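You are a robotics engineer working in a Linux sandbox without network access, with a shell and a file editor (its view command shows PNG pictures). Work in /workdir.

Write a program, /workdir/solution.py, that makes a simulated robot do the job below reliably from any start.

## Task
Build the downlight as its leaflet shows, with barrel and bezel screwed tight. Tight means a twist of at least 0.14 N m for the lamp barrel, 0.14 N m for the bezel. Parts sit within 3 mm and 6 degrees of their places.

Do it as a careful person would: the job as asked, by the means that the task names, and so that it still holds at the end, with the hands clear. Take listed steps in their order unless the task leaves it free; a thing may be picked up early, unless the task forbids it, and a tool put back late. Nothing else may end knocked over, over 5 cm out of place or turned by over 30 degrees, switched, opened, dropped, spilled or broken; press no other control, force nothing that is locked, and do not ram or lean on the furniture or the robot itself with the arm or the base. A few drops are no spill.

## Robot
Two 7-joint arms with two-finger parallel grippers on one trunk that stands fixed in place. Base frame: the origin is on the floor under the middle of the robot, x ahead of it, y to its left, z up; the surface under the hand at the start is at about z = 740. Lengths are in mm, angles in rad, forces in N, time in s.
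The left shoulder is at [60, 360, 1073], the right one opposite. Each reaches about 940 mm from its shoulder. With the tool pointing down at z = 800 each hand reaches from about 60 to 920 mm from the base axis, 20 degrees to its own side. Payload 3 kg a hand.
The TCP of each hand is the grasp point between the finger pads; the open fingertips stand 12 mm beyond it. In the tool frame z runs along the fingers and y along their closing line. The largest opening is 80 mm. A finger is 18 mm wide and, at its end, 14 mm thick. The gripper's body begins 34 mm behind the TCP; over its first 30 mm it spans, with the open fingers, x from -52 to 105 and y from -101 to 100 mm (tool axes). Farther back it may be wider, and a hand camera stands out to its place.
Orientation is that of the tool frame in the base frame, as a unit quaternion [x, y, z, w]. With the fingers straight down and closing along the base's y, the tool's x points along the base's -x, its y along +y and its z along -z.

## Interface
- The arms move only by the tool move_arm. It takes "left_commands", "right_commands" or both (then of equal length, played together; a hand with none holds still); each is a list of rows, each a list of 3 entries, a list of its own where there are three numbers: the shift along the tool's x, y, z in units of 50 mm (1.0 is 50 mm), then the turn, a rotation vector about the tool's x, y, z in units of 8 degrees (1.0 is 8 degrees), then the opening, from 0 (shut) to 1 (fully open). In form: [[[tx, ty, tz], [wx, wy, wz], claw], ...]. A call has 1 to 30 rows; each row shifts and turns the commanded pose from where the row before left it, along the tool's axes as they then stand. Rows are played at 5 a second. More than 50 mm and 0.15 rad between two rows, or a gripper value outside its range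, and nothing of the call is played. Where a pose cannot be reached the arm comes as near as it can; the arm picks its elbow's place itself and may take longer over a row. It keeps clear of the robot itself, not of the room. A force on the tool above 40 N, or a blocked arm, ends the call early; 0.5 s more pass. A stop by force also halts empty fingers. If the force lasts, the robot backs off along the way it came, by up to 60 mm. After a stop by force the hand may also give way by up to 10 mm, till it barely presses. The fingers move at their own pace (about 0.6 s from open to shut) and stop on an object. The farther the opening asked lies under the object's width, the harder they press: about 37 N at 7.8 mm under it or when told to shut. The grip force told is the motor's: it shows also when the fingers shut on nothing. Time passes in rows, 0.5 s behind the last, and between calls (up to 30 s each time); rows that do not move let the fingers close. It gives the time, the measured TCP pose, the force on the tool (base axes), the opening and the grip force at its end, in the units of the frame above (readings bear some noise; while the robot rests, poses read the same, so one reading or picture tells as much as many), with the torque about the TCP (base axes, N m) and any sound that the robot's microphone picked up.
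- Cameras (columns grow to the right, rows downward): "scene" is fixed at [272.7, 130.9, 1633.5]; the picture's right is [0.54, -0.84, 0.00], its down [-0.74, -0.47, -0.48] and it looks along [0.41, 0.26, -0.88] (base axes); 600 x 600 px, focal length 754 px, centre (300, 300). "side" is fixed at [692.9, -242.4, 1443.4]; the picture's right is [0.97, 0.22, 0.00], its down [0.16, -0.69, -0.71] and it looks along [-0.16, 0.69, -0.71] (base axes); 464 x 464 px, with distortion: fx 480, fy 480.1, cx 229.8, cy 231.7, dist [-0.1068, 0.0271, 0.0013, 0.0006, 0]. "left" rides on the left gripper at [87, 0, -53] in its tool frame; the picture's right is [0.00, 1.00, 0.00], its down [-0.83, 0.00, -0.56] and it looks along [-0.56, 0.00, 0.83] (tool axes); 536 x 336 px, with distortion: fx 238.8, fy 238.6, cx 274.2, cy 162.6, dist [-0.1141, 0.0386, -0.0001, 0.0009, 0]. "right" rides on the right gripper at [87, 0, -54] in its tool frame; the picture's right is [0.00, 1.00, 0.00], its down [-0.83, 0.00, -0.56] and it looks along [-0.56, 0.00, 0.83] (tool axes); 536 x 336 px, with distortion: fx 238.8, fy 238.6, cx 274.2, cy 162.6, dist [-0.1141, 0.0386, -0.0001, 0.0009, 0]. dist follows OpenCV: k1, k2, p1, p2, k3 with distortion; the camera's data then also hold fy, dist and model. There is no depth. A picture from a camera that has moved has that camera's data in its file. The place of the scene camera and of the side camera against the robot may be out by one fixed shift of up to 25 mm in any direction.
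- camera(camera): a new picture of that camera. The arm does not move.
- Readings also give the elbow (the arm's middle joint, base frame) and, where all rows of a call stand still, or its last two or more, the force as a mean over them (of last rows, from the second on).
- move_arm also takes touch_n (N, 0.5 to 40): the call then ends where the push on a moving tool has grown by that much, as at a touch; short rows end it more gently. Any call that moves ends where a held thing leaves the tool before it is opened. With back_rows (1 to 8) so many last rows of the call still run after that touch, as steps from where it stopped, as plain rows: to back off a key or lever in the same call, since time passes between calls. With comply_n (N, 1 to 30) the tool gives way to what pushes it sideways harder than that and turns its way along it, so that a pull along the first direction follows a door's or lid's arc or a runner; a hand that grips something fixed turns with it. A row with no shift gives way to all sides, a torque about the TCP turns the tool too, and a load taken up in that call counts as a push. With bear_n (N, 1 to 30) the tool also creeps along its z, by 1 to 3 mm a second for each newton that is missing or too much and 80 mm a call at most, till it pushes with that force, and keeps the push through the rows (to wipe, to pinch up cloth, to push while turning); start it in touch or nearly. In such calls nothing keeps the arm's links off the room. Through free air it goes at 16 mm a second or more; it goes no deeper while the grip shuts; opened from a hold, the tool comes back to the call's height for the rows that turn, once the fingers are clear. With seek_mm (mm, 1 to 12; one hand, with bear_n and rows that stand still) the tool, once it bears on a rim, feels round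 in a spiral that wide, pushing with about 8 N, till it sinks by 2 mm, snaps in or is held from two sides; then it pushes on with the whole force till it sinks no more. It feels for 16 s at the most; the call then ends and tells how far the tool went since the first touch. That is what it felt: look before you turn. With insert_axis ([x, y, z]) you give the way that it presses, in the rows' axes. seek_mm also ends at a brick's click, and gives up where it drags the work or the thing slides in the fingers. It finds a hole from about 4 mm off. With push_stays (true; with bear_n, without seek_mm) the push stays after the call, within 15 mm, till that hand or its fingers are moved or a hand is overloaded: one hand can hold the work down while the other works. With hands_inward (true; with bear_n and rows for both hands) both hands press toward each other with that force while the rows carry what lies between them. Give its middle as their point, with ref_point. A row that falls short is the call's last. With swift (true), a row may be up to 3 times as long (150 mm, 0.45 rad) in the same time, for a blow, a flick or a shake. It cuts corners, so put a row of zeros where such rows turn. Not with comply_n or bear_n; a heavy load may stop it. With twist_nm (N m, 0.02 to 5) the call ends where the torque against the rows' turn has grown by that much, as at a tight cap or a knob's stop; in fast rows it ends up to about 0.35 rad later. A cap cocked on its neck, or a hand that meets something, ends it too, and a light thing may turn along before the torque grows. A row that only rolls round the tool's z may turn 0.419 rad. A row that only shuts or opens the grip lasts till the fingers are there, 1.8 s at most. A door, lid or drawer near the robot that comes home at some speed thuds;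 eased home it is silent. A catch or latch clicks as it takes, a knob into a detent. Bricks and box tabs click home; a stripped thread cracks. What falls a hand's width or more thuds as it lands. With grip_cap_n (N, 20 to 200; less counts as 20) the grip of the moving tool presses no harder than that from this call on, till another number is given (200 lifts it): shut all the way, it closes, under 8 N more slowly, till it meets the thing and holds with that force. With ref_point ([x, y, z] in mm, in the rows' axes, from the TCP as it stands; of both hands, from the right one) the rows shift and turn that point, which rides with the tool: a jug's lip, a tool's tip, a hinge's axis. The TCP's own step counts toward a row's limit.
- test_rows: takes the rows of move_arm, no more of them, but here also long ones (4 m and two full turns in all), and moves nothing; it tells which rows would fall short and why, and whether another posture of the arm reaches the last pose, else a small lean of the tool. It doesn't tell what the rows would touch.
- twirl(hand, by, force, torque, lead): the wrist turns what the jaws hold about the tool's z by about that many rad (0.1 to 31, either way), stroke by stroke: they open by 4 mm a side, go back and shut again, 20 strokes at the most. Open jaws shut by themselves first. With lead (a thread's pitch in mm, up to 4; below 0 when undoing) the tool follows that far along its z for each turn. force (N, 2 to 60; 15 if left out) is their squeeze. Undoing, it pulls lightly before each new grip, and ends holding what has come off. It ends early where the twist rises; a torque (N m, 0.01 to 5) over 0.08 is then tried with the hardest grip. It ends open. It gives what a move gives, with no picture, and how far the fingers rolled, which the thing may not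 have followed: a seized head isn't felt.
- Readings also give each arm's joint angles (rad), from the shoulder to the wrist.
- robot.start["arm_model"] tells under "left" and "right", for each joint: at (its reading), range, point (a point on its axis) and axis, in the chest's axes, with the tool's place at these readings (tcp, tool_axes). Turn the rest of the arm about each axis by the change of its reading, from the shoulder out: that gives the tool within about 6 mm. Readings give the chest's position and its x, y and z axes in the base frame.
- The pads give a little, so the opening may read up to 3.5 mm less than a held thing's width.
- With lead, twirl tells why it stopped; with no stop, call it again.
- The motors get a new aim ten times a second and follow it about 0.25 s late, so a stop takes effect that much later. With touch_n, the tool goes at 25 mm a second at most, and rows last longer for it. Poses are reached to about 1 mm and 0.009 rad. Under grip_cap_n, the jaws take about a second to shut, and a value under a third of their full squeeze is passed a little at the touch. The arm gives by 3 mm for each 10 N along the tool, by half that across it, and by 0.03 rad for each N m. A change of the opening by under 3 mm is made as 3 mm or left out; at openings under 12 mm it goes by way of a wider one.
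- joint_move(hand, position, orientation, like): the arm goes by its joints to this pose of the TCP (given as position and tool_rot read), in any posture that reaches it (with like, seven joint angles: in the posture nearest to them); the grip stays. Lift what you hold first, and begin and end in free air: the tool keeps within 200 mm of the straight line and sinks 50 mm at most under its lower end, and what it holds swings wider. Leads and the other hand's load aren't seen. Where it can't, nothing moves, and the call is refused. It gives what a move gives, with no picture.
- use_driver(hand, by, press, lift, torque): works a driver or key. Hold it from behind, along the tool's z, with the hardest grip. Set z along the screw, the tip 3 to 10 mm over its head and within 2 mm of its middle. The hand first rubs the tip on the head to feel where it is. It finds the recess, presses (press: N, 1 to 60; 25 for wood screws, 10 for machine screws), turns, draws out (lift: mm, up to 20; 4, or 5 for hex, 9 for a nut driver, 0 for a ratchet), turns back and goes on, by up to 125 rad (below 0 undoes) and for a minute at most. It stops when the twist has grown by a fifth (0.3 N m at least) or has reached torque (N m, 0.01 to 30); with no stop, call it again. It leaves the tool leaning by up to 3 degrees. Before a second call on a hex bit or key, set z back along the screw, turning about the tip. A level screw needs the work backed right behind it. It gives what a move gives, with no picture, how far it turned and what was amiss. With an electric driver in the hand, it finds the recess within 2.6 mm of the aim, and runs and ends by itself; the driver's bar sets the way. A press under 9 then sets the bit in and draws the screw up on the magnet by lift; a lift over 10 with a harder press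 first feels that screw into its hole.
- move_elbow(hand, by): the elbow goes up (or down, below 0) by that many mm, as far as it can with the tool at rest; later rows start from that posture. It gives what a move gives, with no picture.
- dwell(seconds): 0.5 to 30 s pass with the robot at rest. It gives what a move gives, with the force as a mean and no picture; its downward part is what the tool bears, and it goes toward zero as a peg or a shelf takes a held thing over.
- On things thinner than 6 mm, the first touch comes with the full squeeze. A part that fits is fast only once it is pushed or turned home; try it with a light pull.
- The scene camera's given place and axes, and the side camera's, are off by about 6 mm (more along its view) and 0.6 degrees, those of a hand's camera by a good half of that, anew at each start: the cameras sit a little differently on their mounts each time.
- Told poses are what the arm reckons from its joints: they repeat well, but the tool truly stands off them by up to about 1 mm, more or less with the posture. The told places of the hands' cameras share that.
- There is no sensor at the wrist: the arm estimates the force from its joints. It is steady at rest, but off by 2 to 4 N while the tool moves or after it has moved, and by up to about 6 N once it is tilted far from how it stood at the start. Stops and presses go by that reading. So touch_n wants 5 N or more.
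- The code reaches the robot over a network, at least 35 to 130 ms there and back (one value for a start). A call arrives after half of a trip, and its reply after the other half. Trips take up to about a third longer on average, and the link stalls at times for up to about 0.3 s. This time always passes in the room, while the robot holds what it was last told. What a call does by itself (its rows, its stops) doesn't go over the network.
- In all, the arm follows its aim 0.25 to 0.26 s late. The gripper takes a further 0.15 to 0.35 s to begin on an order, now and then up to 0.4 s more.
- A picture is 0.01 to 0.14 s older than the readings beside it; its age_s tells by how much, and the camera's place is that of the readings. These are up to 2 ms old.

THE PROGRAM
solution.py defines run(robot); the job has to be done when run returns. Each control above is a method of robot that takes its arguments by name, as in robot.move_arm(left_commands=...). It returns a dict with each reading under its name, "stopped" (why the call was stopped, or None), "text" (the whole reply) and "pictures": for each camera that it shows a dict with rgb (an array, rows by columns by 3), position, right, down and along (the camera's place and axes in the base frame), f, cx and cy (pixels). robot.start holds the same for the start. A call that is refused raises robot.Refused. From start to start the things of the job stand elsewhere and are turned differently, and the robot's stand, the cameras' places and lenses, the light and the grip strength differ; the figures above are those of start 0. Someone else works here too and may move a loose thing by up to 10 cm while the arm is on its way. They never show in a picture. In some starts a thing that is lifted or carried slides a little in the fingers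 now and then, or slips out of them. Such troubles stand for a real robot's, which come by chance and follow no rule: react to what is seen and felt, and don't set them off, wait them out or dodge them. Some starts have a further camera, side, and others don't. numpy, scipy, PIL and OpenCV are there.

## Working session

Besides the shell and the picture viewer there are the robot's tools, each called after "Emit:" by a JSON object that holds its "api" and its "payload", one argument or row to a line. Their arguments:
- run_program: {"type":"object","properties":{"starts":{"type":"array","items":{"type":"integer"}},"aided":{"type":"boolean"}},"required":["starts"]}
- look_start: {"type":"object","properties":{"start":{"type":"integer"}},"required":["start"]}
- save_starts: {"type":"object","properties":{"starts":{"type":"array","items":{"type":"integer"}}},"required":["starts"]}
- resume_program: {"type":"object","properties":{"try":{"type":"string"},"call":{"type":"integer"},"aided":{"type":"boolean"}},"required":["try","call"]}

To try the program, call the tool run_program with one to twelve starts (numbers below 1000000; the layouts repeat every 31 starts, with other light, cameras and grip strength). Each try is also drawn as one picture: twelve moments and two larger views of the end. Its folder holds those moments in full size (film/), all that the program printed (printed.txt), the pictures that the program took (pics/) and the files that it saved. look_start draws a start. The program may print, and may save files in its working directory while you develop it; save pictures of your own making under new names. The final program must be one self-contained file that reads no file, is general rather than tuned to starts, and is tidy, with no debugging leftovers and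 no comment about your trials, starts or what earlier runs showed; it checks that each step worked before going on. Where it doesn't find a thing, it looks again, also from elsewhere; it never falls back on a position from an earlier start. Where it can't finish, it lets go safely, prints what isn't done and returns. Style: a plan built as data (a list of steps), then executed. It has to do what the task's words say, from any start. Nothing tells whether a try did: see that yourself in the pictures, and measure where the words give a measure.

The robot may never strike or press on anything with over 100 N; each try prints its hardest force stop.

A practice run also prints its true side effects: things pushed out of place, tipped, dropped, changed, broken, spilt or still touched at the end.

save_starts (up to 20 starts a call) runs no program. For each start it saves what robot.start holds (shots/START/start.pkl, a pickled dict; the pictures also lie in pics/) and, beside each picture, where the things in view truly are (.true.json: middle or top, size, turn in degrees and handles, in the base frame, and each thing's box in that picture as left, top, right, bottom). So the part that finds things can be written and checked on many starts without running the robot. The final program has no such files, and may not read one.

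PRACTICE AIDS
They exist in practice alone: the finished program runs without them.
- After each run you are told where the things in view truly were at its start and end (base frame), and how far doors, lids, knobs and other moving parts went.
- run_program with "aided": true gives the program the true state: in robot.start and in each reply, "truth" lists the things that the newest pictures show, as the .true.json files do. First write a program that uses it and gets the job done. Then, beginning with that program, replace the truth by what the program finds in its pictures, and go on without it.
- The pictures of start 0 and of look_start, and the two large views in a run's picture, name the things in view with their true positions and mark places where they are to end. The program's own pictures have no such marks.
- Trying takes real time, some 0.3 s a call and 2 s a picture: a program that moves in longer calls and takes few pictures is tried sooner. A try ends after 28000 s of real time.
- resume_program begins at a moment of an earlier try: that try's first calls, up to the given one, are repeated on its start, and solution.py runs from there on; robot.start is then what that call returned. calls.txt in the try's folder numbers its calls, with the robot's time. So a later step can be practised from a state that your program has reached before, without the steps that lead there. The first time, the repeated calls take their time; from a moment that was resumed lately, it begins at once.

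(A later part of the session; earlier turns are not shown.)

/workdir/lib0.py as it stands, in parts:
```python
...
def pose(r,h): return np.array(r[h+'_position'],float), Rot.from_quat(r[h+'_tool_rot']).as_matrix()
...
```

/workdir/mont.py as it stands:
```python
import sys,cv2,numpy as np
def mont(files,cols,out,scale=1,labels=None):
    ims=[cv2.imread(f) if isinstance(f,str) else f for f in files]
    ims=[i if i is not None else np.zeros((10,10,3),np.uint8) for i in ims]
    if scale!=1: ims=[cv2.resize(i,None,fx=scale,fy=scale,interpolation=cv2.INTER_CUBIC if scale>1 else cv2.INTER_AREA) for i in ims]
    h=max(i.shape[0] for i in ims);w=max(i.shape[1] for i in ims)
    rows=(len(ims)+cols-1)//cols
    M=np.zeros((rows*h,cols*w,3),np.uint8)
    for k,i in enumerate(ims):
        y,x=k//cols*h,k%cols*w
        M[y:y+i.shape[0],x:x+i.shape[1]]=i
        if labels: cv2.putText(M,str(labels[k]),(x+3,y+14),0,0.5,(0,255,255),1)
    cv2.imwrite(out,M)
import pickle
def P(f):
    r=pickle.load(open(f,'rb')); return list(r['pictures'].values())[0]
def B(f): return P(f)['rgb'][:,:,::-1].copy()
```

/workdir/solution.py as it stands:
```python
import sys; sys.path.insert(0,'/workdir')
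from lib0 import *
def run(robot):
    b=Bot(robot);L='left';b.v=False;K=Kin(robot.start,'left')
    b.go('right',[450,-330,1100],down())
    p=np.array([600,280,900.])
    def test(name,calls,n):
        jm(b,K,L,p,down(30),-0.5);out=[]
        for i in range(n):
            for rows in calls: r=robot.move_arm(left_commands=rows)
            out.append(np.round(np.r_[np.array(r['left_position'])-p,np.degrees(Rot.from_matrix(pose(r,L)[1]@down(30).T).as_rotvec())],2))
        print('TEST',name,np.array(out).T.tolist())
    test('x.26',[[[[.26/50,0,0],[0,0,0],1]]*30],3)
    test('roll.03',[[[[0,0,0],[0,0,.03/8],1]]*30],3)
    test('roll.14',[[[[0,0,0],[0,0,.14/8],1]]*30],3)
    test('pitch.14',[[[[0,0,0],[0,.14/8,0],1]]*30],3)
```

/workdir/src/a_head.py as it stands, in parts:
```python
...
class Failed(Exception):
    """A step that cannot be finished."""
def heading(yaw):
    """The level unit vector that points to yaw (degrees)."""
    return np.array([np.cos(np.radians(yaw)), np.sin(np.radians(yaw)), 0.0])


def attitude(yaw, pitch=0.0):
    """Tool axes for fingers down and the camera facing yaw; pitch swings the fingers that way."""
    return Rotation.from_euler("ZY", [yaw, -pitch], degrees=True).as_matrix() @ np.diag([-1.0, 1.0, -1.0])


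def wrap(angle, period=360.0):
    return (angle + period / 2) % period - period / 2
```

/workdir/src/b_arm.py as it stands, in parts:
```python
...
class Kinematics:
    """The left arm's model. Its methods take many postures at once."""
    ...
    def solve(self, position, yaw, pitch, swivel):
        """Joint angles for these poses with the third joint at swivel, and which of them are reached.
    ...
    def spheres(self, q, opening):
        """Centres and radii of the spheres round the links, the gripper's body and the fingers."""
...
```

View /workdir/start0/pics/000_scene.png

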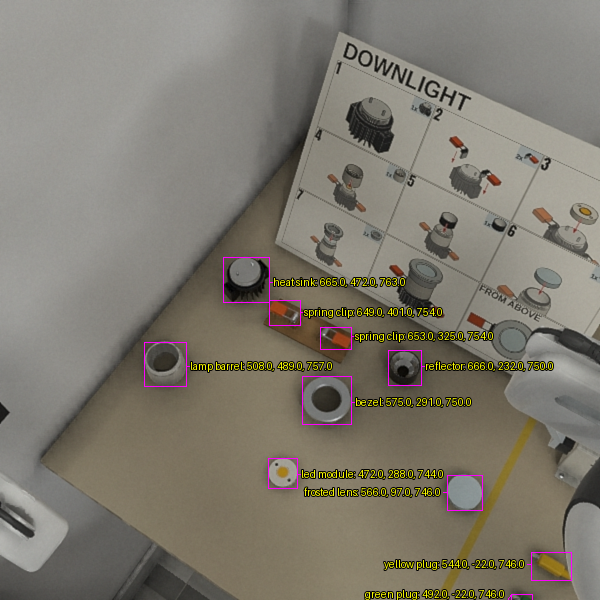

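```bash
cd /workdir; ls shots/0 shots/0/pics; cat shots/0/pics/000_scene.true.json | head -80; python3 -c "
import pickle
for i in range(31):
    s=pickle.load(open(f'shots/{i}/start.pkl','rb'))
    print(i,list(s['pictures']),s['left_position'],s['left_tool_rot'],s['right_position'],s['chest position'],s['chest axes'][0], s['pictures']['scene']['position'])
"
```

```text
shots/0:
pics
start.pkl

shots/0/pics:
000_left.json
000_left.png
000_left.true.json
000_right.json
000_right.png
000_right.true.json
000_scene.json
000_scene.png
000_scene.true.json
000_side.json
000_side.png
000_side.true.json
{"time_s": 0.0, "things": [{"name": "heat sink", "centre": [665.0, 472.0, 763.0], "size": [64.0, 50.0, 46.0], "yaw": 162.0, "tilt": 0, "foot_top_z": [740.0, 786.0], "box": [223, 257, 269, 302]}, {"name": "led module", "centre": [472.0, 288.0, 744.0], "size": [34.0, 34.0, 8.0], "yaw": 71.0, "tilt": 0, "foot_top_z": [740.0, 748.0], "box": [268, 458, 297, 488]}, {"name": "spring clip", "centre": [653.0, 325.0, 754.0], "size": [39.0, 15.0, 18.0], "yaw": -87.0, "tilt": 0, "foot_top_z": [745.0, 763.0], "box": [320, 327, 351, 349]}, {"name": "spring clip", "centre": [649.0, 401.0, 754.0], "size": [39.0, 15.0, 18.0], "yaw": 93.0, "tilt": 0, "foot_top_z": [745.0, 763.0], "box": [269, 300, 300, 325]}, {"name": "reflector", "centre": [666.0, 232.0, 750.0], "size": [40.0, 40.0, 20.0], "yaw": 140.0, "tilt": 0, "foot_top_z": [740.0, 760.0], "box": [388, 350, 421, 385]}, {"name": "frosted lens", "centre": [566.0, 97.0, 746.0], "size": [40.0, 40.0, 12.0], "yaw": -16.0, "tilt": 0, "foot_top_z": [740.0, 752.0], "box": [447, 475, 482, 510]}, {"name": "lamp barrel", "centre": [508.0, 489.0, 757.0], "size": [48.0, 48.0, 34.0], "yaw": 157.0, "tilt": 0, "foot_top_z": [740.0, 774.0], "box": [144, 342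, 186, 386]}, {"name": "bezel", "centre": [575.0, 291.0, 750.0], "size": [60.0, 60.0, 21.0], "yaw": 90.0, "tilt": 0, "foot_top_z": [740.0, 761.0], "box": [302, 376, 351, 424]}, {"name": "yellow plug", "centre": [544.0, -22.0, 746.0], "size": [13.0, 13.0, 50.0], "yaw": 90.0, "tilt": 90, "foot_top_z": [740.0, 753.0], "box": [531, 552, 571, 580]}, {"name": "green plug", "centre": [492.0, -22.0, 746.0], "size": [13.0, 13.0, 50.0], "yaw": 90.0, "tilt": 90, "foot_top_z": [740.0, 753.0], "box": [511, 594, 532, 600]}, {"name": "red plug", "centre": [440.0, -22.0, 746.0], "size": [13.0, 13.0, 50.0], "yaw": 90.0, "tilt": 90, "foot_top_z": [740.0, 753.0]}, {"name": "blue plug", "centre": [388.0, -22.0, 746.0], "size": [13.0, 13.0, 50.0], "yaw": 90.0, "tilt": 90, "foot_top_z": [740.0, 753.0]}]}0 ['scene', 'right', 'left', 'side'] [262.5, 407.8, 1103.0] [0.0, 1.0, -0.001, -0.001] [520.4, 18.1, 1100.7] [-0.1, -0.1, 1073.1] [1.0, 0.0, 0.0] [ 272.7  130.9 1633.5]
1 ['scene', 'right', 'left', 'side'] [435.8, 514.9, 1097.0] [0.0, 1.0, 0.0, 0.0] [484.4, 30.8, 1081.8] [-0.0, 0.2, 1072.9] [1.0, 0.0004, 0.0] [ 449.3  311.3 1716.6]
2 ['scene', 'right', 'left', 'side'] [353.1, 380.0, 1042.0] [0.0, 1.0, -0.001, 0.001] [563.5, 4.5, 1078.7] [0.0, -0.1, 1073.0] [1.0, 0.0004, 0.0] [ 298.8  244.  2066.6]
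3 ['scene', 'right', 'left', 'side'] [328.3, 453.2, 1102.5] [0.0, 1.0, -0.001, 0.0] [519.6, 36.9, 1002.7] [0.1, -0.0, 1073.1] [1.0, 0.0, 0.0] [ 323.   317.9 1699.3]
4 ['scene', 'right', 'left', 'side'] [369.9, 402.5, 1063.8] [0.0, 1.0, 0.0, 0.0] [406.9, 58.7, 1094.8] [-0.1, -0.1, 1073.0] [1.0, 0.0004, 0.0] [ 570.4  295.1 1736.6]
5 ['scene', 'right', 'left', 'side'] [429.9, 397.0, 1043.0] [-0.002, 1.0, -0.001, 0.001] [407.7, -52.0, 1095.1] [-0.0, -0.1, 1072.9] [1.0, 0.0004, 0.0] [ 344.   178.  2077.4]
6 ['scene', 'right', 'left', 'side'] [393.4, 330.1, 993.7] [0.0, 1.0, 0.001, 0.0] [482.8, -41.7, 1036.4] [-0.0, 0.2, 1072.9] [1.0, 0.0004, 0.0] [ 498.3  -19.4 1664.1]
7 ['scene', 'right', 'left', 'side'] [403.4, 410.3, 1098.8] [0.0, 1.0, 0.0, 0.0] [480.9, -66.1, 1023.1] [-0.0, -0.0, 1073.0] [1.0, 0.0004, 0.0] [ 498.   -58.7 1681.2]
8 ['scene', 'right', 'left', 'side'] [402.7, 394.3, 1081.9] [0.0, 1.0, 0.0, 0.0] [482.5, -51.9, 993.0] [-0.1, 0.1, 1073.1] [1.0, 0.0004, 0.0] [  23.5    2.5 2041.2]
9 ['scene', 'right', 'left', 'side'] [306.8, 468.1, 1103.0] [-0.001, 1.0, 0.0, 0.0] [409.1, 36.7, 1098.3] [0.1, -0.1, 1073.1] [1.0, 0.0, 0.0] [ 271.5  279.5 1702. ]
10 ['scene', 'right', 'left', 'side'] [447.1, 404.3, 1001.9] [0.0, 1.0, 0.0, 0.0] [408.3, 48.2, 1063.5] [-0.0, -0.0, 1073.0] [1.0, 0.0004, 0.0] [ 371.4  136.6 1707.7]
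11 ['scene', 'right', 'left', 'side'] [388.6, 361.4, 1098.3] [0.001, 1.0, 0.0, 0.0] [633.2, 40.5, 1010.7] [0.1, 0.0, 1073.2] [1.0, 0.0, 0.0] [ 547.7  245.4 1706.5]
12 ['scene', 'right', 'left', 'side'] [396.3, 338.0, 1012.6] [0.0, 1.0, 0.0, 0.0] [407.0, -53.1, 1053.8] [-0.0, 0.2, 1073.1] [1.0, 0.0, 0.0] [ 436.6  329.  1767.7]
13 ['scene', 'right', 'left', 'side'] [456.9, 403.2, 1013.7] [0.0, 1.0, 0.0, 0.0] [519.6, -83.4, 1031.1] [0.0, 0.1, 1073.0] [1.0, 0.0, 0.0] [ 307.8  122.9 1670.7]
14 ['scene', 'right', 'left', 'side'] [343.3, 442.4, 1094.2] [-0.001, 1.0, -0.002, 0.0] [408.4, 43.0, 1085.8] [0.0, -0.0, 1073.2] [1.0, 0.0, 0.0] [ 372.6  327.3 1698.6]
15 ['scene', 'right', 'left', 'side'] [274.5, 399.9, 1103.2] [0.0, 1.0, 0.0, 0.0] [567.7, 18.8, 1008.7] [0.1, -0.1, 1073.0] [1.0, 0.0, 0.0] [ 252.3  115.5 1633.3]
16 ['scene', 'right', 'left', 'side'] [321.7, 423.9, 1072.1] [0.001, 1.0, 0.0, 0.002] [483.6, 24.6, 1060.1] [0.1, -0.1, 1072.9] [1.0, 0.0004, 0.0] [ 272.9  110.8 1643.4]
17 ['scene', 'right', 'left', 'side'] [391.1, 377.4, 1070.4] [-0.001, 1.0, 0.0, 0.0] [603.4, -6.3, 1009.4] [-0.0, -0.0, 1073.0] [1.0, 0.0, 0.0] [ 402.1  273.5 1662.3]
18 ['scene', 'right', 'left', 'side'] [379.1, 411.9, 1077.9] [0.0, 1.0, 0.0, 0.0] [637.4, -29.6, 996.0] [-0.0, -0.1, 1073.0] [1.0, 0.0, 0.0] [ 457.6  243.5 1680.3]
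19 ['scene', 'right', 'left', 'side'] [426.7, 370.6, 1084.8] [0.0, 1.0, 0.0, 0.0] [614.9, 37.3, 1004.7] [-0.2, -0.3, 1073.1] [1.0, 0.0, 0.0] [ 506.1  274.  1708. ]
20 ['scene', 'right', 'left', 'side'] [366.7, 488.0, 1056.4] [0.0, 1.0, 0.001, 0.0] [405.1, 66.6, 1092.0] [-0.0, -0.1, 1073.1] [1.0, 0.0004, 0.0] [ 279.8  358.9 1700.5]
21 ['scene', 'right', 'left', 'side'] [289.5, 388.9, 1103.1] [0.0, 1.0, -0.002, 0.0] [480.7, 66.4, 1031.2] [0.2, -0.1, 1073.0] [1.0, 0.0, 0.0] [ 274.5  320.3 1659.1]
22 ['scene', 'right', 'left', 'side'] [347.5, 438.7, 1103.7] [0.0, 1.0, 0.0, 0.0] [481.3, 59.4, 1027.1] [0.0, -0.1, 1073.0] [1.0, 0.0, 0.0] [ 260.7  310.6 1668.2]
23 ['scene', 'right', 'left', 'side'] [342.9, 392.4, 1049.1] [0.0, 1.0, -0.001, -0.001] [484.8, -9.1, 1035.3] [0.1, -0.0, 1073.1] [1.0, 0.0004, 0.0] [ 350.9  135.7 1745.5]
24 ['scene', 'right', 'left', 'side'] [351.7, 404.7, 1071.1] [0.0, 1.0, 0.0, 0.0] [481.7, 58.0, 1027.1] [-0.0, -0.0, 1073.0] [1.0, 0.0, 0.0] [ 511.2  324.7 1693.1]
25 ['scene', 'right', 'left', 'side'] [407.6, 483.6, 1039.7] [0.0, 1.0, 0.001, 0.001] [407.5, 44.4, 1075.2] [0.1, -0.1, 1073.0] [1.0, 0.0004, 0.0] [ 361.8  213.7 1680.9]
26 ['scene', 'right', 'left', 'side'] [377.9, 419.1, 1095.4] [0.0, 1.0, 0.0, -0.001] [549.7, 39.2, 1092.5] [0.0, -0.0, 1073.1] [1.0, 0.0004, 0.0] [ 213.8  111.8 1698.4]
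27 ['scene', 'right', 'left', 'side'] [442.0, 380.5, 995.6] [0.0, 1.0, 0.0, 0.0] [594.7, -24.2, 1020.3] [0.0, 0.0, 1073.0] [1.0, 0.0004, 0.0] [ 435.6   99.8 1653.9]
28 ['scene', 'right', 'left', 'side'] [385.8, 420.0, 1090.1] [-0.001, 1.0, 0.0, 0.0] [408.9, -37.1, 1088.5] [-0.1, -0.2, 1073.1] [1.0, 0.0, 0.0] [ 557.7  133.3 1777. ]
29 ['scene', 'right', 'left', 'side'] [407.5, 401.8, 1002.8] [0.0, 1.0, -0.001, -0.001] [408.3, 43.7, 1067.7] [-0.0, 0.0, 1073.0] [1.0, 0.0, 0.0] [ 440.2  194.1 1677.2]
30 ['scene', 'right', 'left', 'side'] [434.3, 458.2, 1040.9] [0.0, 1.0, 0.0, 0.0] [482.6, -50.0, 1037.8] [-0.1, 0.1, 1073.1] [1.0, 0.0, 0.0] [ 355.1   75.1 1730.1]
```

```bash
cd /workdir; mkdir -p pics; python3 -c "
import pickle,json,glob
from mont import *
mont([f'shots/{i}/pics/000_scene.png' for i in range(0,16)],4,'pics/m_a.png',0.75,list(range(16)))
mont([f'shots/{i}/pics/000_scene.png' for i in range(16,31)],4,'pics/m_b.png',0.75,list(range(16,31)))
for i in range(31):
    T={}
    for f in glob.glob(f'shots/{i}/pics/*.true.json'):
        for t in json.load(open(f))['things']:
            T[(t['name'],tuple(t['centre']))]=t
    print(i,' '.join('%s(%d,%d,%d)'%(n.split()[-1][:4],c[0],c[1],t['yaw']) if n in('heat sink','spring clip','downlight leaflet') else '%s(%d,%d)'%(n.split()[-1][:4],c[0],c[1]) for (n,c),t in sorted(T.items()) if 'plug' not in n and 'holder' not in n))
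"
```

```text
0 beze(575,291) lens(566,97) sink(665,472,162) barr(508,489) modu(472,288) refl(666,232) clip(649,401,93) clip(653,325,-87)
1 beze(781,256) lens(775,352) sink(562,192,-54) barr(634,445) modu(585,308) refl(519,330) clip(715,567,117) clip(750,499,-63)
2 beze(708,77) lens(735,175) sink(634,307,-150) barr(492,272) modu(641,227) refl(607,58) clip(737,404,123) clip(778,339,-57)
3 beze(698,318) lens(470,515) sink(501,361,11) barr(602,479) modu(420,363) refl(450,197) clip(593,365,93) clip(597,288,-87)
4 beze(424,391) lens(619,511) sink(341,242,131) barr(587,282) modu(527,623) refl(402,557) clip(537,477,-90) clip(537,554,90)
5 beze(768,128) lens(522,345) sink(718,216,11) barr(674,138) modu(795,222) refl(549,185) clip(666,288,-103) clip(683,362,77)
6 beze(788,164) lens(835,81) sink(659,207,33) barr(707,332) modu(583,387) refl(642,67) clip(807,320,-120) clip(845,387,60)
7 beze(528,442) lens(774,253) sink(511,74,85) barr(616,301) modu(783,183) refl(583,156) clip(746,324,-112) clip(775,394,68)
8 beze(399,140) lens(302,66) sink(607,96,169) barr(298,309) modu(486,74) refl(529,205) clip(501,392,105) clip(521,318,-75) char(807,-215)
9 beze(532,111) lens(580,220) sink(634,298,104) barr(578,472) modu(503,196) refl(418,437) clip(750,438,103) clip(768,363,-77)
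10 beze(564,206) lens(376,466) sink(497,58,55) barr(625,500) modu(544,311) refl(410,251) clip(620,336,-100) clip(634,411,80)
11 beze(585,215) leaf(817,286,-93) lens(416,311) sink(533,62,-13) barr(488,291) modu(451,468) refl(398,229) clip(578,409,-116) clip(612,478,64) char(907,-215)
12 beze(652,381) lens(633,274) sink(557,193,91) barr(492,85) modu(526,271) refl(698,156) clip(764,381,93) clip(767,304,-87)
13 beze(508,314) lens(587,43) sink(668,124,-10) barr(689,269) modu(555,152) refl(547,221) clip(683,380,-117) clip(718,448,63)
14 beze(657,66) lens(628,252) sink(519,344,24) barr(456,455) modu(412,342) refl(538,247) clip(633,328,-104) clip(652,402,76)
15 beze(418,121) leaf(822,229,-86) lens(562,165) sink(502,373,-75) barr(610,456) modu(669,225) refl(493,220) clip(636,303,-114) clip(668,373,66) char(907,-215)
16 beze(614,166) lens(573,486) sink(627,278,145) barr(539,279) modu(481,316) refl(500,436) clip(657,505,97) clip(667,429,-83)
17 beze(739,217) leaf(938,231,-89) lens(680,305) sink(625,175,17) barr(684,380) modu(570,386) refl(577,250) clip(758,317,-109) clip(782,390,71)
18 beze(640,460) lens(496,328) sink(598,358,-65) barr(613,150) modu(753,199) refl(602,270) clip(736,339,-108) clip(760,411,72) char(1007,-215)
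19 beze(367,141) leaf(865,245,-87) lens(710,111) sink(498,192,166) barr(420,326) modu(539,391) refl(585,161) clip(711,300,90) clip(712,224,-90) char(907,-215)
20 beze(663,139) lens(472,447) sink(661,257,-145) barr(440,222) modu(710,423) refl(516,517) clip(608,353,-90) clip(609,429,90)
21 beze(677,81) lens(583,105) sink(486,315,39) barr(596,386) modu(475,463) refl(568,277) clip(683,292,97) clip(693,216,-83)
22 beze(689,208) lens(742,122) sink(570,485,1) barr(504,300) modu(553,199) refl(577,118) clip(708,361,124) clip(751,297,-56)
23 beze(713,151) lens(796,276) sink(668,263,-34) barr(550,331) modu(655,538) refl(459,303) clip(699,363,-125) clip(743,426,55)
24 beze(683,282) lens(513,228) sink(567,479,126) barr(629,186) modu(477,433) refl(562,354) clip(672,373,-97) clip(681,449,83)
25 beze(471,201) lens(661,158) sink(636,271,32) barr(563,373) modu(586,579) refl(544,297) clip(667,373,-130) clip(716,432,50)
26 beze(514,263) lens(665,92) sink(519,395,-19) barr(535,98) modu(416,364) refl(411,43) clip(657,281,-99) clip(668,356,81)
27 beze(505,205) lens(518,459) sink(552,110,-23) barr(631,292) modu(708,275) refl(711,125) clip(644,402,-111) clip(672,474,69) char(957,-215)
28 beze(720,181) lens(532,321) sink(613,220,21) barr(601,422) modu(810,357) refl(535,98) clip(677,373,96) clip(685,297,-84)
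29 beze(648,474) lens(764,235) sink(699,374,-85) barr(557,237) modu(751,139) refl(588,343) clip(782,422,93) clip(785,346,-87)
30 beze(716,479) lens(566,307) sink(509,160,-104) barr(501,445) modu(674,197) refl(660,96) clip(752,274,-99) clip(764,350,81)
```

View /workdir/pics/m_a.png

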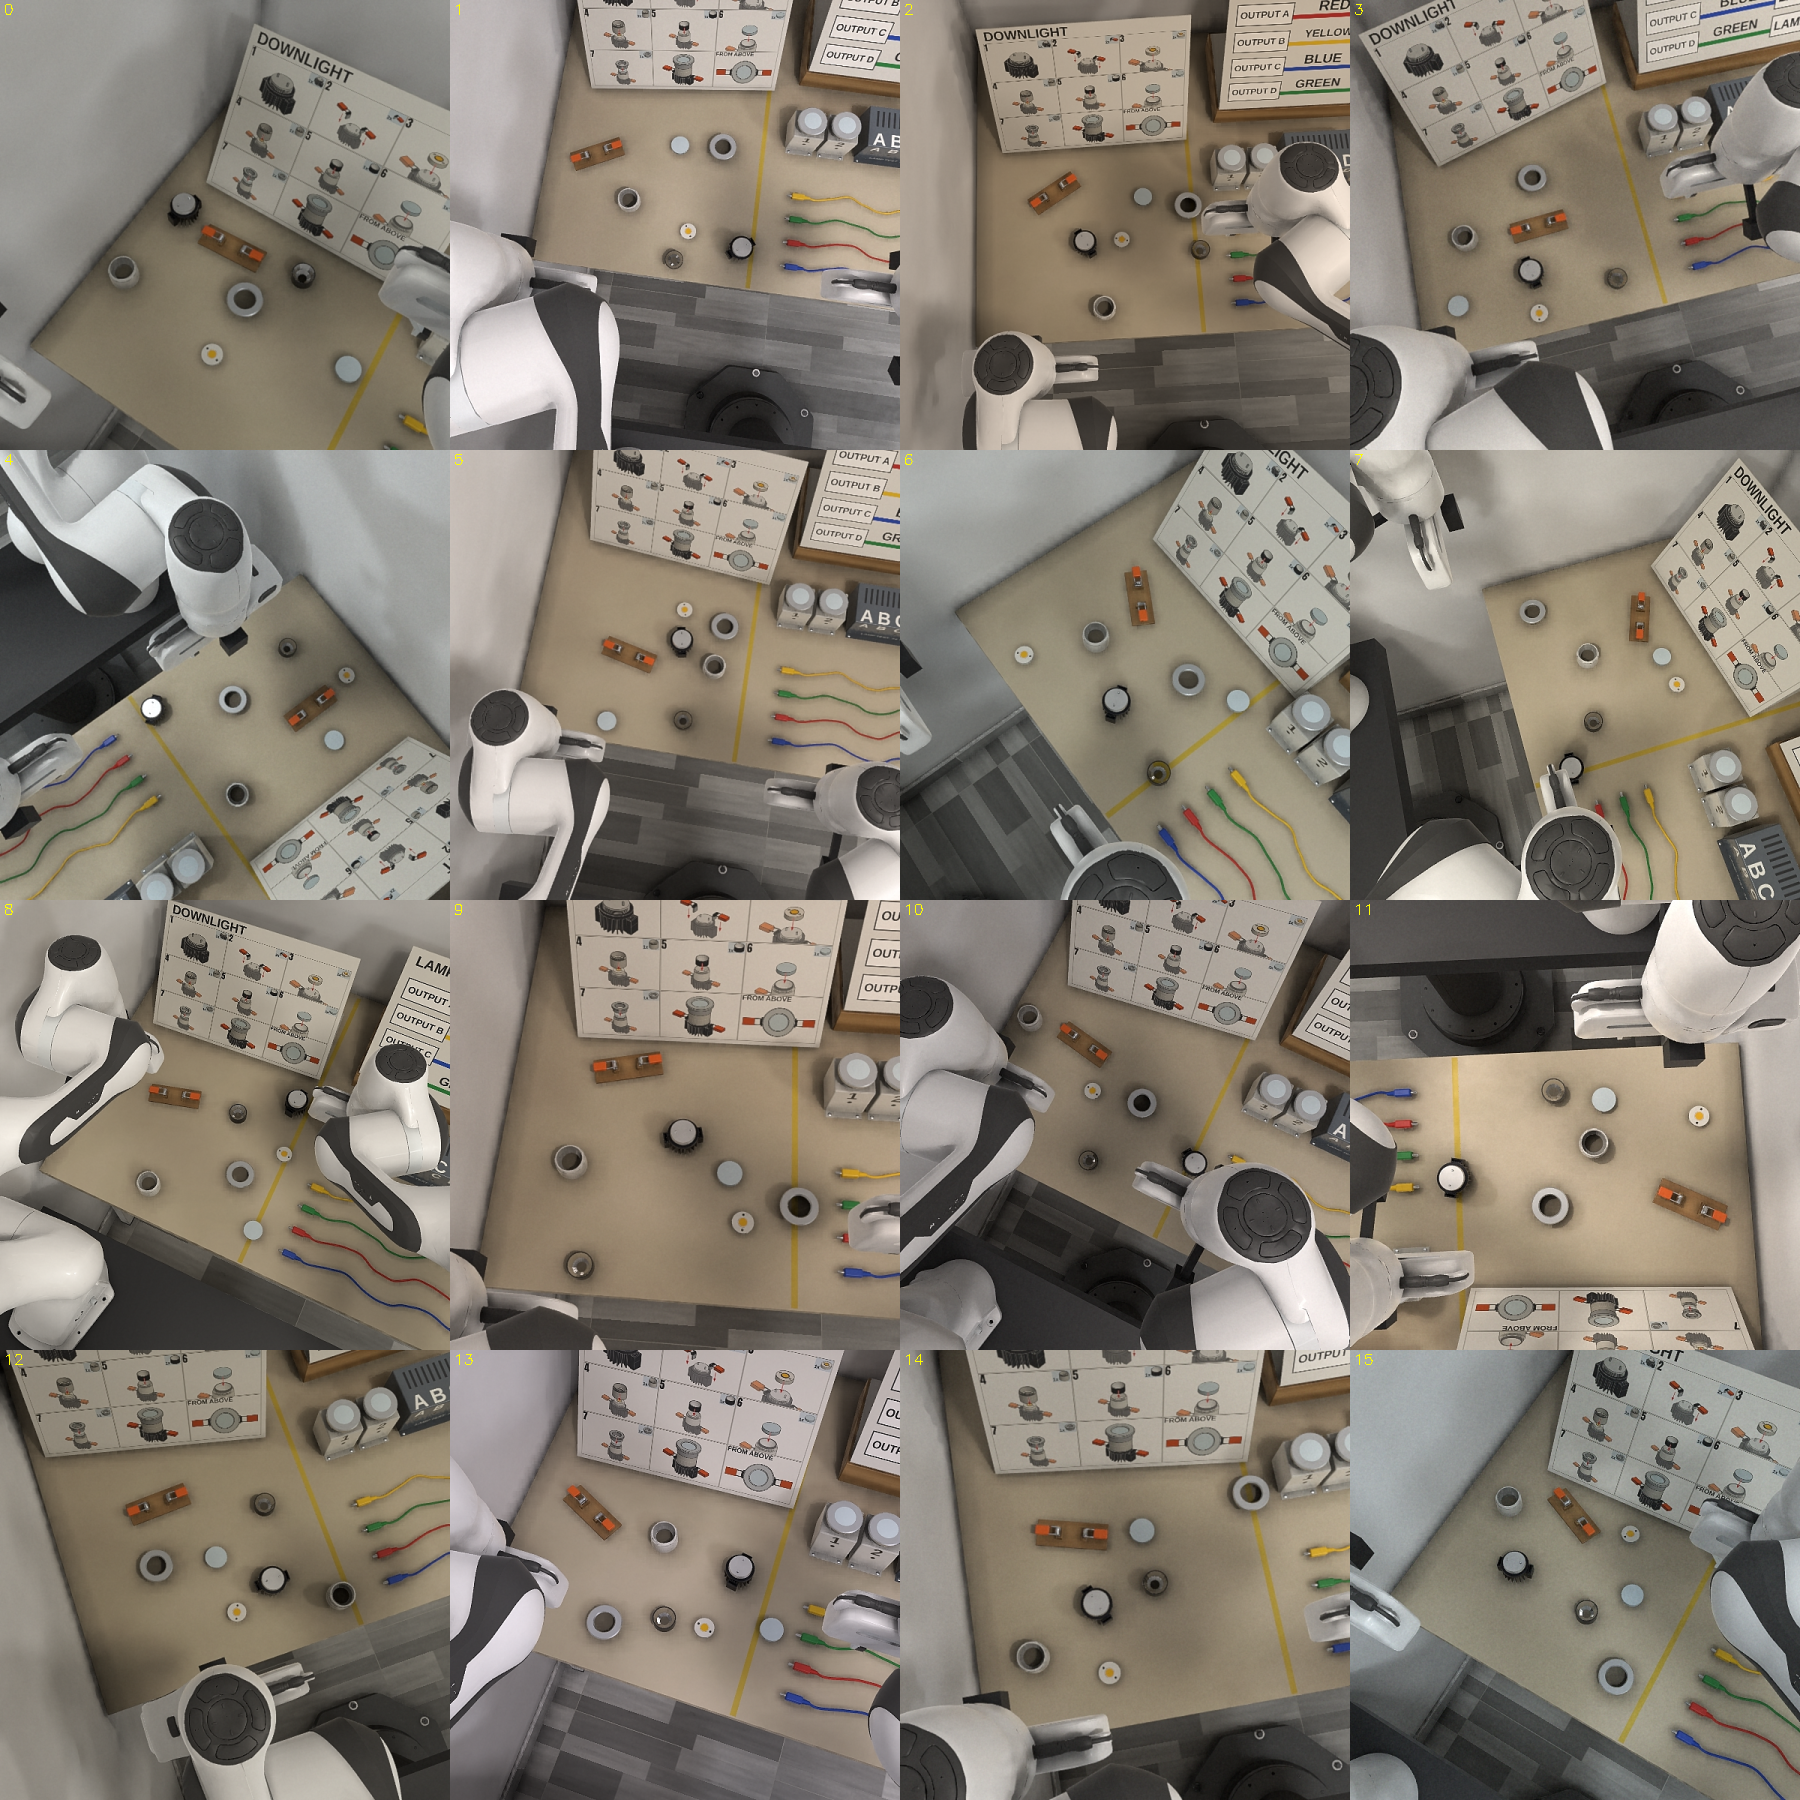

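```bash
cd /workdir; ls runs/015_start2 runs/015_start2/pics | head -50; cat runs/015_start2/pics/$(ls runs/015_start2/pics | grep left.json | tail -1); df -h . | tail -1; python3 -c "
import pickle
r=pickle.load(open('runs/015_start2/a.pkl','rb'))
print(r.keys()); p=r['pictures']['left']; print({k:v for k,v in p.items() if k!='rgb'}); print(r['truth'])
s=pickle.load(open('shots/2/start.pkl','rb')); print(s['arm_model']['left']['range'])
"
```

```text
runs/015_start2:
a.pkl
calls.txt
film
film.png
l1.pkl
l2.pkl
l3.pkl
l4.pkl
pics
printed.txt
r1.pkl
r2.pkl
r3.pkl
r4.pkl
solution.py
z1.pkl
z2.pkl
z3.pkl

runs/015_start2/pics:
184_left.json
184_left.png
195_left.json
195_left.png
196_left.json
196_left.png
209_left.json
209_left.png
210_left.json
210_left.png
213_left.json
213_left.png
214_left.json
214_left.png
230_left.json
230_left.png
231_left.json
231_left.png
235_left.json
235_left.png
236_left.json
236_left.png
248_left.json
248_left.png
249_left.json
249_left.png
252_left.json
252_left.png
253_left.json
{"position": [613.5, 345.0, 881.0], "right": [0.867, 0.4983, 0.0026], "down": [0.4112, -0.7183, 0.5612], "along": [0.2815, -0.4855, -0.8277], "f": 238.8, "cx": 274.2, "cy": 162.6, "fy": 238.6, "dist": [-0.1141, 0.0386, -0.0001, 0.0009, 0], "model": "radial", "age_s": 0.025}/dev/vda        252G  1.7G   80G   3% /
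dict_keys(['stopped', 'text', 'taken', 'truth', 'pictures'])
{'position': array([656.9, 356.5, 903. ]), 'right': array([ 1.0e+00,  9.0e-04, -1.4e-03]), 'down': array([ 0.0015, -0.8286,  0.5599]), 'along': array([-7.000e-04, -5.599e-01, -8.286e-01]), 'f': 238.8, 'cx': 274.2, 'cy': 162.6, 'fy': 238.6, 'dist': array([-1.141e-01,  3.860e-02, -1.000e-04,  9.000e-04,  0.000e+00]), 'model': 'radial', 'age_s': 0.023}
[{'name': 'heat sink', 'centre': [656.0, 271.0, 763.0], 'size': [64.0, 50.0, 46.0], 'yaw': -136.0, 'tilt': 0, 'foot_top_z': [740.0, 786.0]}, {'name': 'led module', 'centre': [656.0, 272.0, 784.0], 'size': [34.0, 34.0, 8.0], 'yaw': 45.0, 'tilt': 0, 'foot_top_z': [780.0, 788.0]}, {'name': 'spring clip', 'centre': [778.0, 339.0, 754.0], 'size': [39.0, 15.0, 18.0], 'yaw': -57.0, 'tilt': 0, 'foot_top_z': [745.0, 763.0]}, {'name': 'spring clip', 'centre': [737.0, 404.0, 754.0], 'size': [39.0, 15.0, 18.0], 'yaw': 123.0, 'tilt': 0, 'foot_top_z': [745.0, 763.0]}, {'name': 'reflector', 'centre': [607.0, 58.0, 750.0], 'size': [40.0, 40.0, 20.0], 'yaw': 119.0, 'tilt': 0, 'foot_top_z': [740.0, 760.0]}, {'name': 'frosted lens', 'centre': [735.0, 175.0, 746.0], 'size': [40.0, 40.0, 12.0], 'yaw': -84.0, 'tilt': 0, 'foot_top_z': [740.0, 752.0]}, {'name': 'lamp barrel', 'centre': [656.0, 271.0, 789.0], 'size': [48.0, 48.0, 34.0], 'yaw': 122.0, 'tilt': 0, 'foot_top_z': [772.0, 806.0]}, {'name': 'bezel', 'centre': [708.0, 77.0, 750.0], 'size': [60.0, 60.0, 21.0], 'yaw': 153.0, 'tilt': 0, 'foot_top_z': [740.0, 761.0]}, {'name': 'clip holder', 'centre': [757.0, 372.0, 748.0], 'size': [116.0, 44.0, 16.0], 'yaw': -57.0, 'tilt': 0, 'foot_top_z': [740.0, 756.0]}, {'name': 'downlight leaflet', 'centre': [960.0, 279.0, 873.0], 'size': [420.0, 193.0, 265.0], 'yaw': -89.0, 'tilt': 0, 'foot_top_z':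 [740.0, 1005.0]}, {'name': 'yellow plug', 'centre': [644.0, -22.0, 746.0], 'size': [13.0, 13.0, 50.0], 'yaw': 90.0, 'tilt': 90, 'foot_top_z': [740.0, 753.0]}, {'name': 'green plug', 'centre': [592.0, -22.0, 746.0], 'size': [13.0, 13.0, 50.0], 'yaw': 90.0, 'tilt': 90, 'foot_top_z': [740.0, 753.0]}, {'name': 'red plug', 'centre': [540.0, -22.0, 746.0], 'size': [13.0, 13.0, 50.0], 'yaw': 90.0, 'tilt': 90, 'foot_top_z': [740.0, 753.0]}, {'name': 'blue plug', 'centre': [488.0, -22.0, 746.0], 'size': [13.0, 13.0, 50.0], 'yaw': 90.0, 'tilt': 90, 'foot_top_z': [740.0, 753.0]}]
[[-2.86234, 2.86234], [-1.72788, 1.72788], [-2.86234, 2.86234], [0.10472, 3.03687], [-2.86234, 2.86234], [-0.57596, 3.12414], [-3.64774, 2.07694]]
```

```bash
cd /workdir; cat > src/c_hand.py <<'EOF'
class Hand:
    """The left hand. Rows are relative, so it keeps track of the pose that it was last told."""

    def __init__(self, robot):
        self.robot = robot
        self.opening, self.yaw = 80.0, 0.0
        self.read(robot.start)
        self.resync()

    def read(self, reply):
        self.position = np.array(reply["left_position"], float)
        self.tool = Rotation.from_quat(reply["left_tool_rot"]).as_matrix()
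        self.joints = np.array(reply["left_joint angles"], float)
        self.force = np.array(reply["left_contact_force"], float)
        self.torque = reply["left_ft_torque"][2]
        self.width = reply["left_gripper_width"]

    def resync(self):
        self.aim, self.axes = self.position.copy(), self.tool.copy()
        self.yaw += wrap(np.degrees(np.arctan2(-self.tool[0, 1], self.tool[1, 1])) - self.yaw)
        self.pitch = np.degrees(np.arctan2(self.tool[:, 2] @ heading(self.yaw), -self.tool[2, 2]))

    def rows(self, position, yaw, step):
        turn = Rotation.from_matrix(self.axes.T @ attitude(yaw, self.pitch)).as_rotvec()
        count = int(max(np.linalg.norm(position - self.aim) / step, np.linalg.norm(turn) / 0.145)) + 1
        rows = []
        for left in range(count, 0, -1):
            shift = np.round(self.axes.T @ (position - self.aim) / left, 1)
            self.aim = self.aim + self.axes @ shift
            self.axes = self.axes @ Rotation.from_rotvec(turn / count).as_matrix()
            rows.append([(shift / 50).tolist(), (np.degrees(turn) / count / 8).tolist(), self.opening / 80])
        self.yaw = yaw
        return rows

    def glide(self, *positions, yaw=None, step=25.0, **options):
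        """Goes in straight lines through the positions. Returns False if it was stopped."""
        rows = [row for position in positions for row in self.rows(position, self.yaw if yaw is None else yaw, step)]
        for first in range(0, len(rows), 30):
            reply = self.robot.move_arm(left_commands=rows[first:first + 30], **options)
            self.read(reply)
            if reply["stopped"]:
                self.resync()
                return False
        return True

    def jaws(self, opening):
        self.opening = float(np.clip(opening, 0, 80))
        reply = self.robot.move_arm(left_commands=[[[0, 0, 0], [0, 0, 0], self.opening / 80]])
        self.read(reply)
        if reply["stopped"]:
            self.resync()

    def hop(self, pose, joints):
        """Goes by the joints to a pose: x, y, z, yaw, pitch."""
        reply = self.robot.joint_move(hand="left", position=pose[:3].tolist(), like=joints.tolist(),
                                      orientation=Rotation.from_matrix(attitude(*pose[3:5])).as_quat().tolist())
        self.read(reply)
        self.yaw = pose[3]
        self.resync()
        if reply["stopped"]:
            raise Failed(f"the arm was stopped on its way ({reply['stopped']})")
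        self.yaw, self.pitch = pose[3:5]

    def park_other(self):
        """Takes the right hand out of the way."""
        start = self.robot.start
        way = np.array([450.0, -330.0, 1100.0]) - start["right_position"]
        shift = Rotation.from_quat(start["right_tool_rot"]).inv().apply(way) / 12 / 50
        self.robot.move_arm(right_commands=[[shift.tolist(), [0, 0, 0], 1.0]] * 12)


EOF
cat > src/d_room.py <<'EOF'
class Room:
    """What the arm must keep clear of."""

    def __init__(self):
        self.planes = np.zeros((0, 4))
        self.posts = np.zeros((0, 4))

    def clearance(self, centres, radii, posts):
        gap = (centres @ self.planes[:, :3].T + self.planes[:, 3]).min(-1, initial=500)
        if len(posts):
            side = np.linalg.norm(centres[..., None, :2] - posts[:, :2], axis=-1) - posts[:, 2]
            above = centres[..., None, 2] - TABLE - posts[:, 3]
            gap = np.minimum(gap, (np.hypot(side.clip(0), above.clip(0)) + np.maximum(side, above).clip(None, 0)).min(-1))
        return (gap - radii).min(-1)


EOF
cat > dbg_collect.py <<'EOF'
import pickle, time
NAMES={'heat sink':(33,46,40,20),'led module':(17,8,7.5,13.5),'spring clip':(14,23,23,24),'reflector':(20,20,20,26),'frosted lens':(20,12,12,16),'lamp barrel':(24,34,34,24),'bezel':(30,21,21,23)}
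def run(robot):
    hand=Hand(robot); kin=Kinematics(robot.start); room=Room(); log=[]; T={}
    hand.park_other()
    def snap(label):
        r=robot.camera(camera='left'); p=dict(r['pictures']['left']); p['rgb']=cv2.imencode('.png',p['rgb'])[1]
        log.append(dict(label=label,pic=p,truth=r['truth'],pos=hand.position,tool=hand.tool,q=hand.joints,opening=hand.width))
        for t in r['truth']: T[(t['name'],tuple(t['centre']))]=t
        return r
    def posts(skip=None):
        out=[(*t['centre'][:2],*NAMES[t['name']][:2]) for t in T.values() if t['name'] in NAMES and t is not skip]
        return np.array(out).reshape(-1,4)
    def check(path,opening,skip=None):
        q,ok=kin.solve(path[:,:3],path[:,3],path[:,4],path[:,5])
        return q,np.where(ok,room.clearance(*kin.spheres(q,opening),posts(skip)),-100)
    def travel(goal):
        now=np.r_[hand.position,hand.yaw,hand.pitch,hand.joints[2]]; goal=np.array(goal,float)
        best=None
        for via in ([],[np.r_[home,now[3],0,-.5],np.r_[home,goal[3],0,-.5]]):
            pts=[now]+via+[goal]; path=[]
            for a,b in zip(pts,pts[1:]):
                n=int((np.abs(b-a)/[150,150,150,60,30,.6]).max())+1
                path+=list(np.linspace(a,b,3*n+1)[1:])
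            path=np.array(path); q,gap=check(path,hand.opening)
            if best is None or gap.min()>best[0]: best=(gap.min(),path,q,gap)
            if gap.min()>15: break
        print('travel',np.round(goal,1),'gap',round(best[0],1),len(best[1])//3)
        if best[0]<0: print('NOWAY',best[3].round()); return False
        for p,q in zip(best[1][2::3],best[2][2::3]):
            t=time.time(); hand.hop(p,q)
            print('   hop',np.round(hand.position-p[:3],1),np.round(hand.joints-q,2),round(time.time()-t,1))
        return True
    def plan(points,yaws,pitches,opening,skip):
        c=np.array([(y,p,s) for y in yaws for p in pitches for s in(-1.3,-.9,-.5,-.1)],float)
        gap=np.full(len(c),25.)
        for f in points:
            P=np.array([f(*x[:2]) for x in c]); gap=np.minimum(gap,check(np.c_[P,c],opening,skip)[1])
        score=gap-np.abs(c[:,1])*.4-np.abs(c[:,2]+.5)*4-np.abs(c[:,0]-pref)*.02
        i=score.argmax(); return c[i],gap[i]
    home=np.array([600,300,1047.])
    travel([602,300,1047,0,-34,-.5]); r=snap('s0')
    plug=[t for t in T.values() if t['name']=='yellow plug'][0]
    off=plug['centre'][1]+22; wall=550+off; front=plug['centre'][0]-544+300
    leaf=[t for t in T.values() if 'leaflet' in t['name']]
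    if not leaf:
        travel([700,300,1047,0,-10,-.5]); snap('sx'); leaf=[t for t in T.values() if 'leaflet' in t['name']]
    leaf=leaf[0]; n=heading(leaf['yaw']+90); e=np.array(leaf['centre'])-96*n; e[2]=740
    N=-n*np.cos(np.radians(36))+UP*np.sin(np.radians(36))
    room.planes=np.array([[0,-1,0,wall],[*N,-N@e]]); print('wall',wall,'edge',e,'front',front)
    home=np.array([e[0]-200,wall-260,950.])
    try:
        for k,(x,y) in enumerate([(e[0]-130,wall-150),(e[0]-130,wall-420),(e[0]-330,wall-420),(e[0]-330,wall-150)]):
            pref=0
            c,g=plan([lambda yaw,p:np.array([x,y,1040])-attitude(yaw,p)@CAMERA],[0],[-34,-25,-15,-5],80,None)
            c=None
            for p in(-30,-20,-10,0):
                c,g=plan([lambda yaw,p:np.array([x,y,1040])-attitude(yaw,p)@CAMERA],[0],[p],80,None)
                if g>10: break
            if g>10 and travel([*(np.array([x,y,1040])-attitude(*c[:2])@CAMERA),*c]): snap('s%d'%(k+1))
        things=[t for t in T.values() if t['name'] in NAMES]
        for t in things:
            r_,top,zt,zg=NAMES[t['name']]; c0=np.r_[t['centre'][:2],740]
            if t['name']=='spring clip': c0=c0+8.5*heading(t['yaw']); yaws=[t['yaw']+k*180 for k in(-1,0,1)]
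            else: yaws=range(-170,171,10)
            op=min(80,2*r_+14); pref=0
            pts=[lambda y,p:c0+UP*zg,lambda y,p:c0+UP*(zt+55),lambda y,p:c0+UP*(zt+90)+40*heading(y)]
            c,g=plan(pts,yaws,[0,-10,10,-20,20],op,t); print(t['name'],t['centre'],'plan',c,'gap',round(g,1))
            if g<0: continue
            hand.jaws(op)
            if not travel([*pts[2](*c[:2]),*c]): continue
            snap(t['name']+' hi'); hand.glide(pts[1](*c[:2])); snap(t['name']+' lo'); hand.glide(c0+UP*(zt+90))
            if t['name']=='heat sink':
                for k,pref in enumerate((c[0]-100,c[0]+100)):
                    pts=[lambda y,p:c0+UP*(zt+130)-attitude(y,p)@CAMERA-30*heading(y)]
                    c2,g=plan(pts,[y for y in range(-170,171,10) if abs(y-pref)<45],[-20,-10,0],op,t)
                    if g>5 and travel([*pts[0](*c2[:2]),*c2]): snap('heat sink c%d'%k)
    except (Failed,robot.Refused) as ex: print('FAILED',ex)
    pickle.dump(dict(log=log,planes=room.planes,front=front,edge=e),open('log.pkl','wb'))
EOF
cat > build.sh <<'EOF'
#!/bin/bash
cd /workdir; cat src/[a-z]_*.py "$@" > solution.py; python3 -m py_compile solution.py; wc -l solution.py
EOF
chmod +x build.sh; ./build.sh dbg_collect.py
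```

```text
280 solution.py
```

Emit:
{"api": "run_program", "payload": {
  "starts": [0,8],
  "aided": true
}}

```text
start 0: the program crashed; ended at 4 s after 2 calls; force stops 0; side effects: none; picture: runs/019_start0/film.png
truly, at the start (base frame, mm): heat sink middle [665.0, 472.0, 763.0], turned 162.0 degrees; led module middle [472.0, 288.0, 744.0], turned 71.0 degrees; spring clip middle [653.0, 325.0, 754.0], turned -87.0 degrees; spring clip middle [649.0, 401.0, 754.0], turned 93.0 degrees; reflector middle [666.0, 232.0, 750.0], turned 140.0 degrees; frosted lens middle [566.0, 97.0, 746.0], turned -16.0 degrees; lamp barrel middle [508.0, 489.0, 757.0], turned 157.0 degrees; bezel middle [575.0, 291.0, 750.0], turned 90.0 degrees; yellow plug middle [544.0, -22.0, 746.0], turned 90.0 degrees; green plug middle [492.0, -22.0, 746.0], turned 90.0 degrees; red plug middle [440.0, -22.0, 746.0], turned 90.0 degrees; blue plug middle [388.0, -22.0, 746.0], turned 90.0 degrees
truly, at the end (base frame, mm): heat sink middle [665.0, 472.0, 763.0], turned 162.0 degrees; led module middle [472.0, 288.0, 744.0], turned 71.0 degrees; spring clip middle [653.0, 325.0, 754.0], turned -87.0 degrees; spring clip middle [649.0, 401.0, 754.0], turned 93.0 degrees; reflector middle [666.0, 232.0, 750.0], turned 140.0 degrees; frosted lens middle [566.0, 97.0, 746.0], turned -16.0 degrees; lamp barrel middle [508.0, 489.0, 757.0], turned 157.0 degrees; bezel middle [575.0, 291.0, 750.0], turned 90.0 degrees; brown mailer left inner wall middle [493.0, -577.0, 741.0], turned to 0.0 degrees (shut 90.0, open 0.0); socket lid middle [672.0, -555.0, 794.0], turned to -0.0 degrees (shut 0.0, open 115.0)
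truly, parts that move: socket lid turns from 0 (shut) to 115 (open) degrees: -0 at the start, -0 to -0 on the way, -0 at the end; brown mailer left inner wall turns from 90 (shut) to 0 (open) degrees: 0 at the start, 0 to 0 on the way, 0 at the end
travel [ 6.020e+02  3.000e+02  1.047e+03  0.000e+00 -3.400e+01 -5.000e-01] gap 435.0 3
Traceback (most recent call last):
  File "solution.py", line 243, in run
    travel([602,300,1047,0,-34,-.5]); r=snap('s0')
    ~~~~~~^^^^^^^^^^^^^^^^^^^^^^^^^^
  File "solution.py", line 232, in travel
    t=time.time(); hand.hop(p,q)
                   ~~~~~~~~^^^^^
  File "solution.py", line 175, in hop
    raise Failed(f"the arm was stopped on its way ({reply['stopped']})")
<run_path>.Failed: the arm was stopped on its way (stopped (left hand): the arm was blocked; the commanded pose is now the measured one)

start 8: the program crashed; ended at 7 s after 4 calls; force stops 0; side effects: none; picture: runs/019_start8/film.png
truly, at the start (base frame, mm): heat sink middle [607.0, 96.0, 763.0], turned 169.0 degrees; led module middle [486.0, 74.0, 744.0], turned -103.0 degrees; spring clip middle [521.0, 318.0, 754.0], turned -75.0 degrees; spring clip middle [501.0, 392.0, 754.0], turned 105.0 degrees; reflector middle [529.0, 205.0, 750.0], turned -109.0 degrees; frosted lens middle [302.0, 66.0, 746.0], turned -66.0 degrees; lamp barrel middle [298.0, 309.0, 757.0], turned 128.0 degrees; bezel middle [399.0, 140.0, 750.0], turned -167.0 degrees; yellow plug middle [444.0, -22.0, 746.0], turned 90.0 degrees; green plug middle [392.0, -22.0, 746.0], turned 90.0 degrees; red plug middle [340.0, -22.0, 746.0], turned 90.0 degrees; blue plug middle [288.0, -22.0, 746.0], turned 90.0 degrees; clip holder middle [511.0, 355.0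, 748.0], turned -75.0 degrees; wiring chart middle [807.0, -215.0, 933.0], turned -90.0 degrees
truly, at the end (base frame, mm): heat sink middle [607.0, 96.0, 763.0], turned 169.0 degrees; led module middle [486.0, 74.0, 744.0], turned -103.0 degrees; spring clip middle [521.0, 318.0, 754.0], turned -75.0 degrees; spring clip middle [501.0, 392.0, 754.0], turned 105.0 degrees; reflector middle [529.0, 205.0, 750.0], turned -109.0 degrees; frosted lens middle [302.0, 66.0, 746.0], turned -66.0 degrees; lamp barrel middle [298.0, 309.0, 757.0], turned 128.0 degrees; bezel middle [399.0, 140.0, 750.0], turned -167.0 degrees; downlight leaflet middle [770.0, 287.0, 873.0], turned -86.0 degrees; clip holder middle [511.0, 355.0, 748.0], turned -75.0 degrees; socket lid middle [572.0, -555.0, 794.0], turned to -0.0 degrees (shut 0.0, open 115.0); red sample socket middle [568.0, -555.0, 768.0], turned -90.0 degrees; wiring chart middle [807.0, -215.0, 933.0], turned -90.0 degrees; brown mailer left inner wall middle [393.0, -577.0, 741.0], turned to 0.0 degrees (shut 90.0, open 0.0)
truly, parts that move: socket lid turns from 0 (shut) to 115 (open) degrees: -0 at the start, -0 to -0 on the way, -0 at the end; brown mailer left inner wall turns from 90 (shut) to 0 (open) degrees: 0 at the start, 0 to 0 on the way, 0 at the end
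travel [ 6.020e+02  3.000e+02  1.047e+03  0.000e+00 -3.400e+01 -5.000e-01] gap 435.0 2
   hop [ 0.  -0.   0.2] [-0.01 -0.    0.02  0.    0.   -0.   -0.  ] 0.7
   hop [-0.2 -0.5  0. ] [-0.02 -0.01  0.03  0.   -0.01 -0.    0.01] 0.8
Traceback (most recent call last):
  File "solution.py", line 244, in run
    plug=[t for t in T.values() if t['name']=='yellow plug'][0]
         ~~~~~~~~~~~~~~~~~~~~~~~~~~~~~~~~~~~~~~~~~~~~~~~~~~~^^^
IndexError: list index out of range
```

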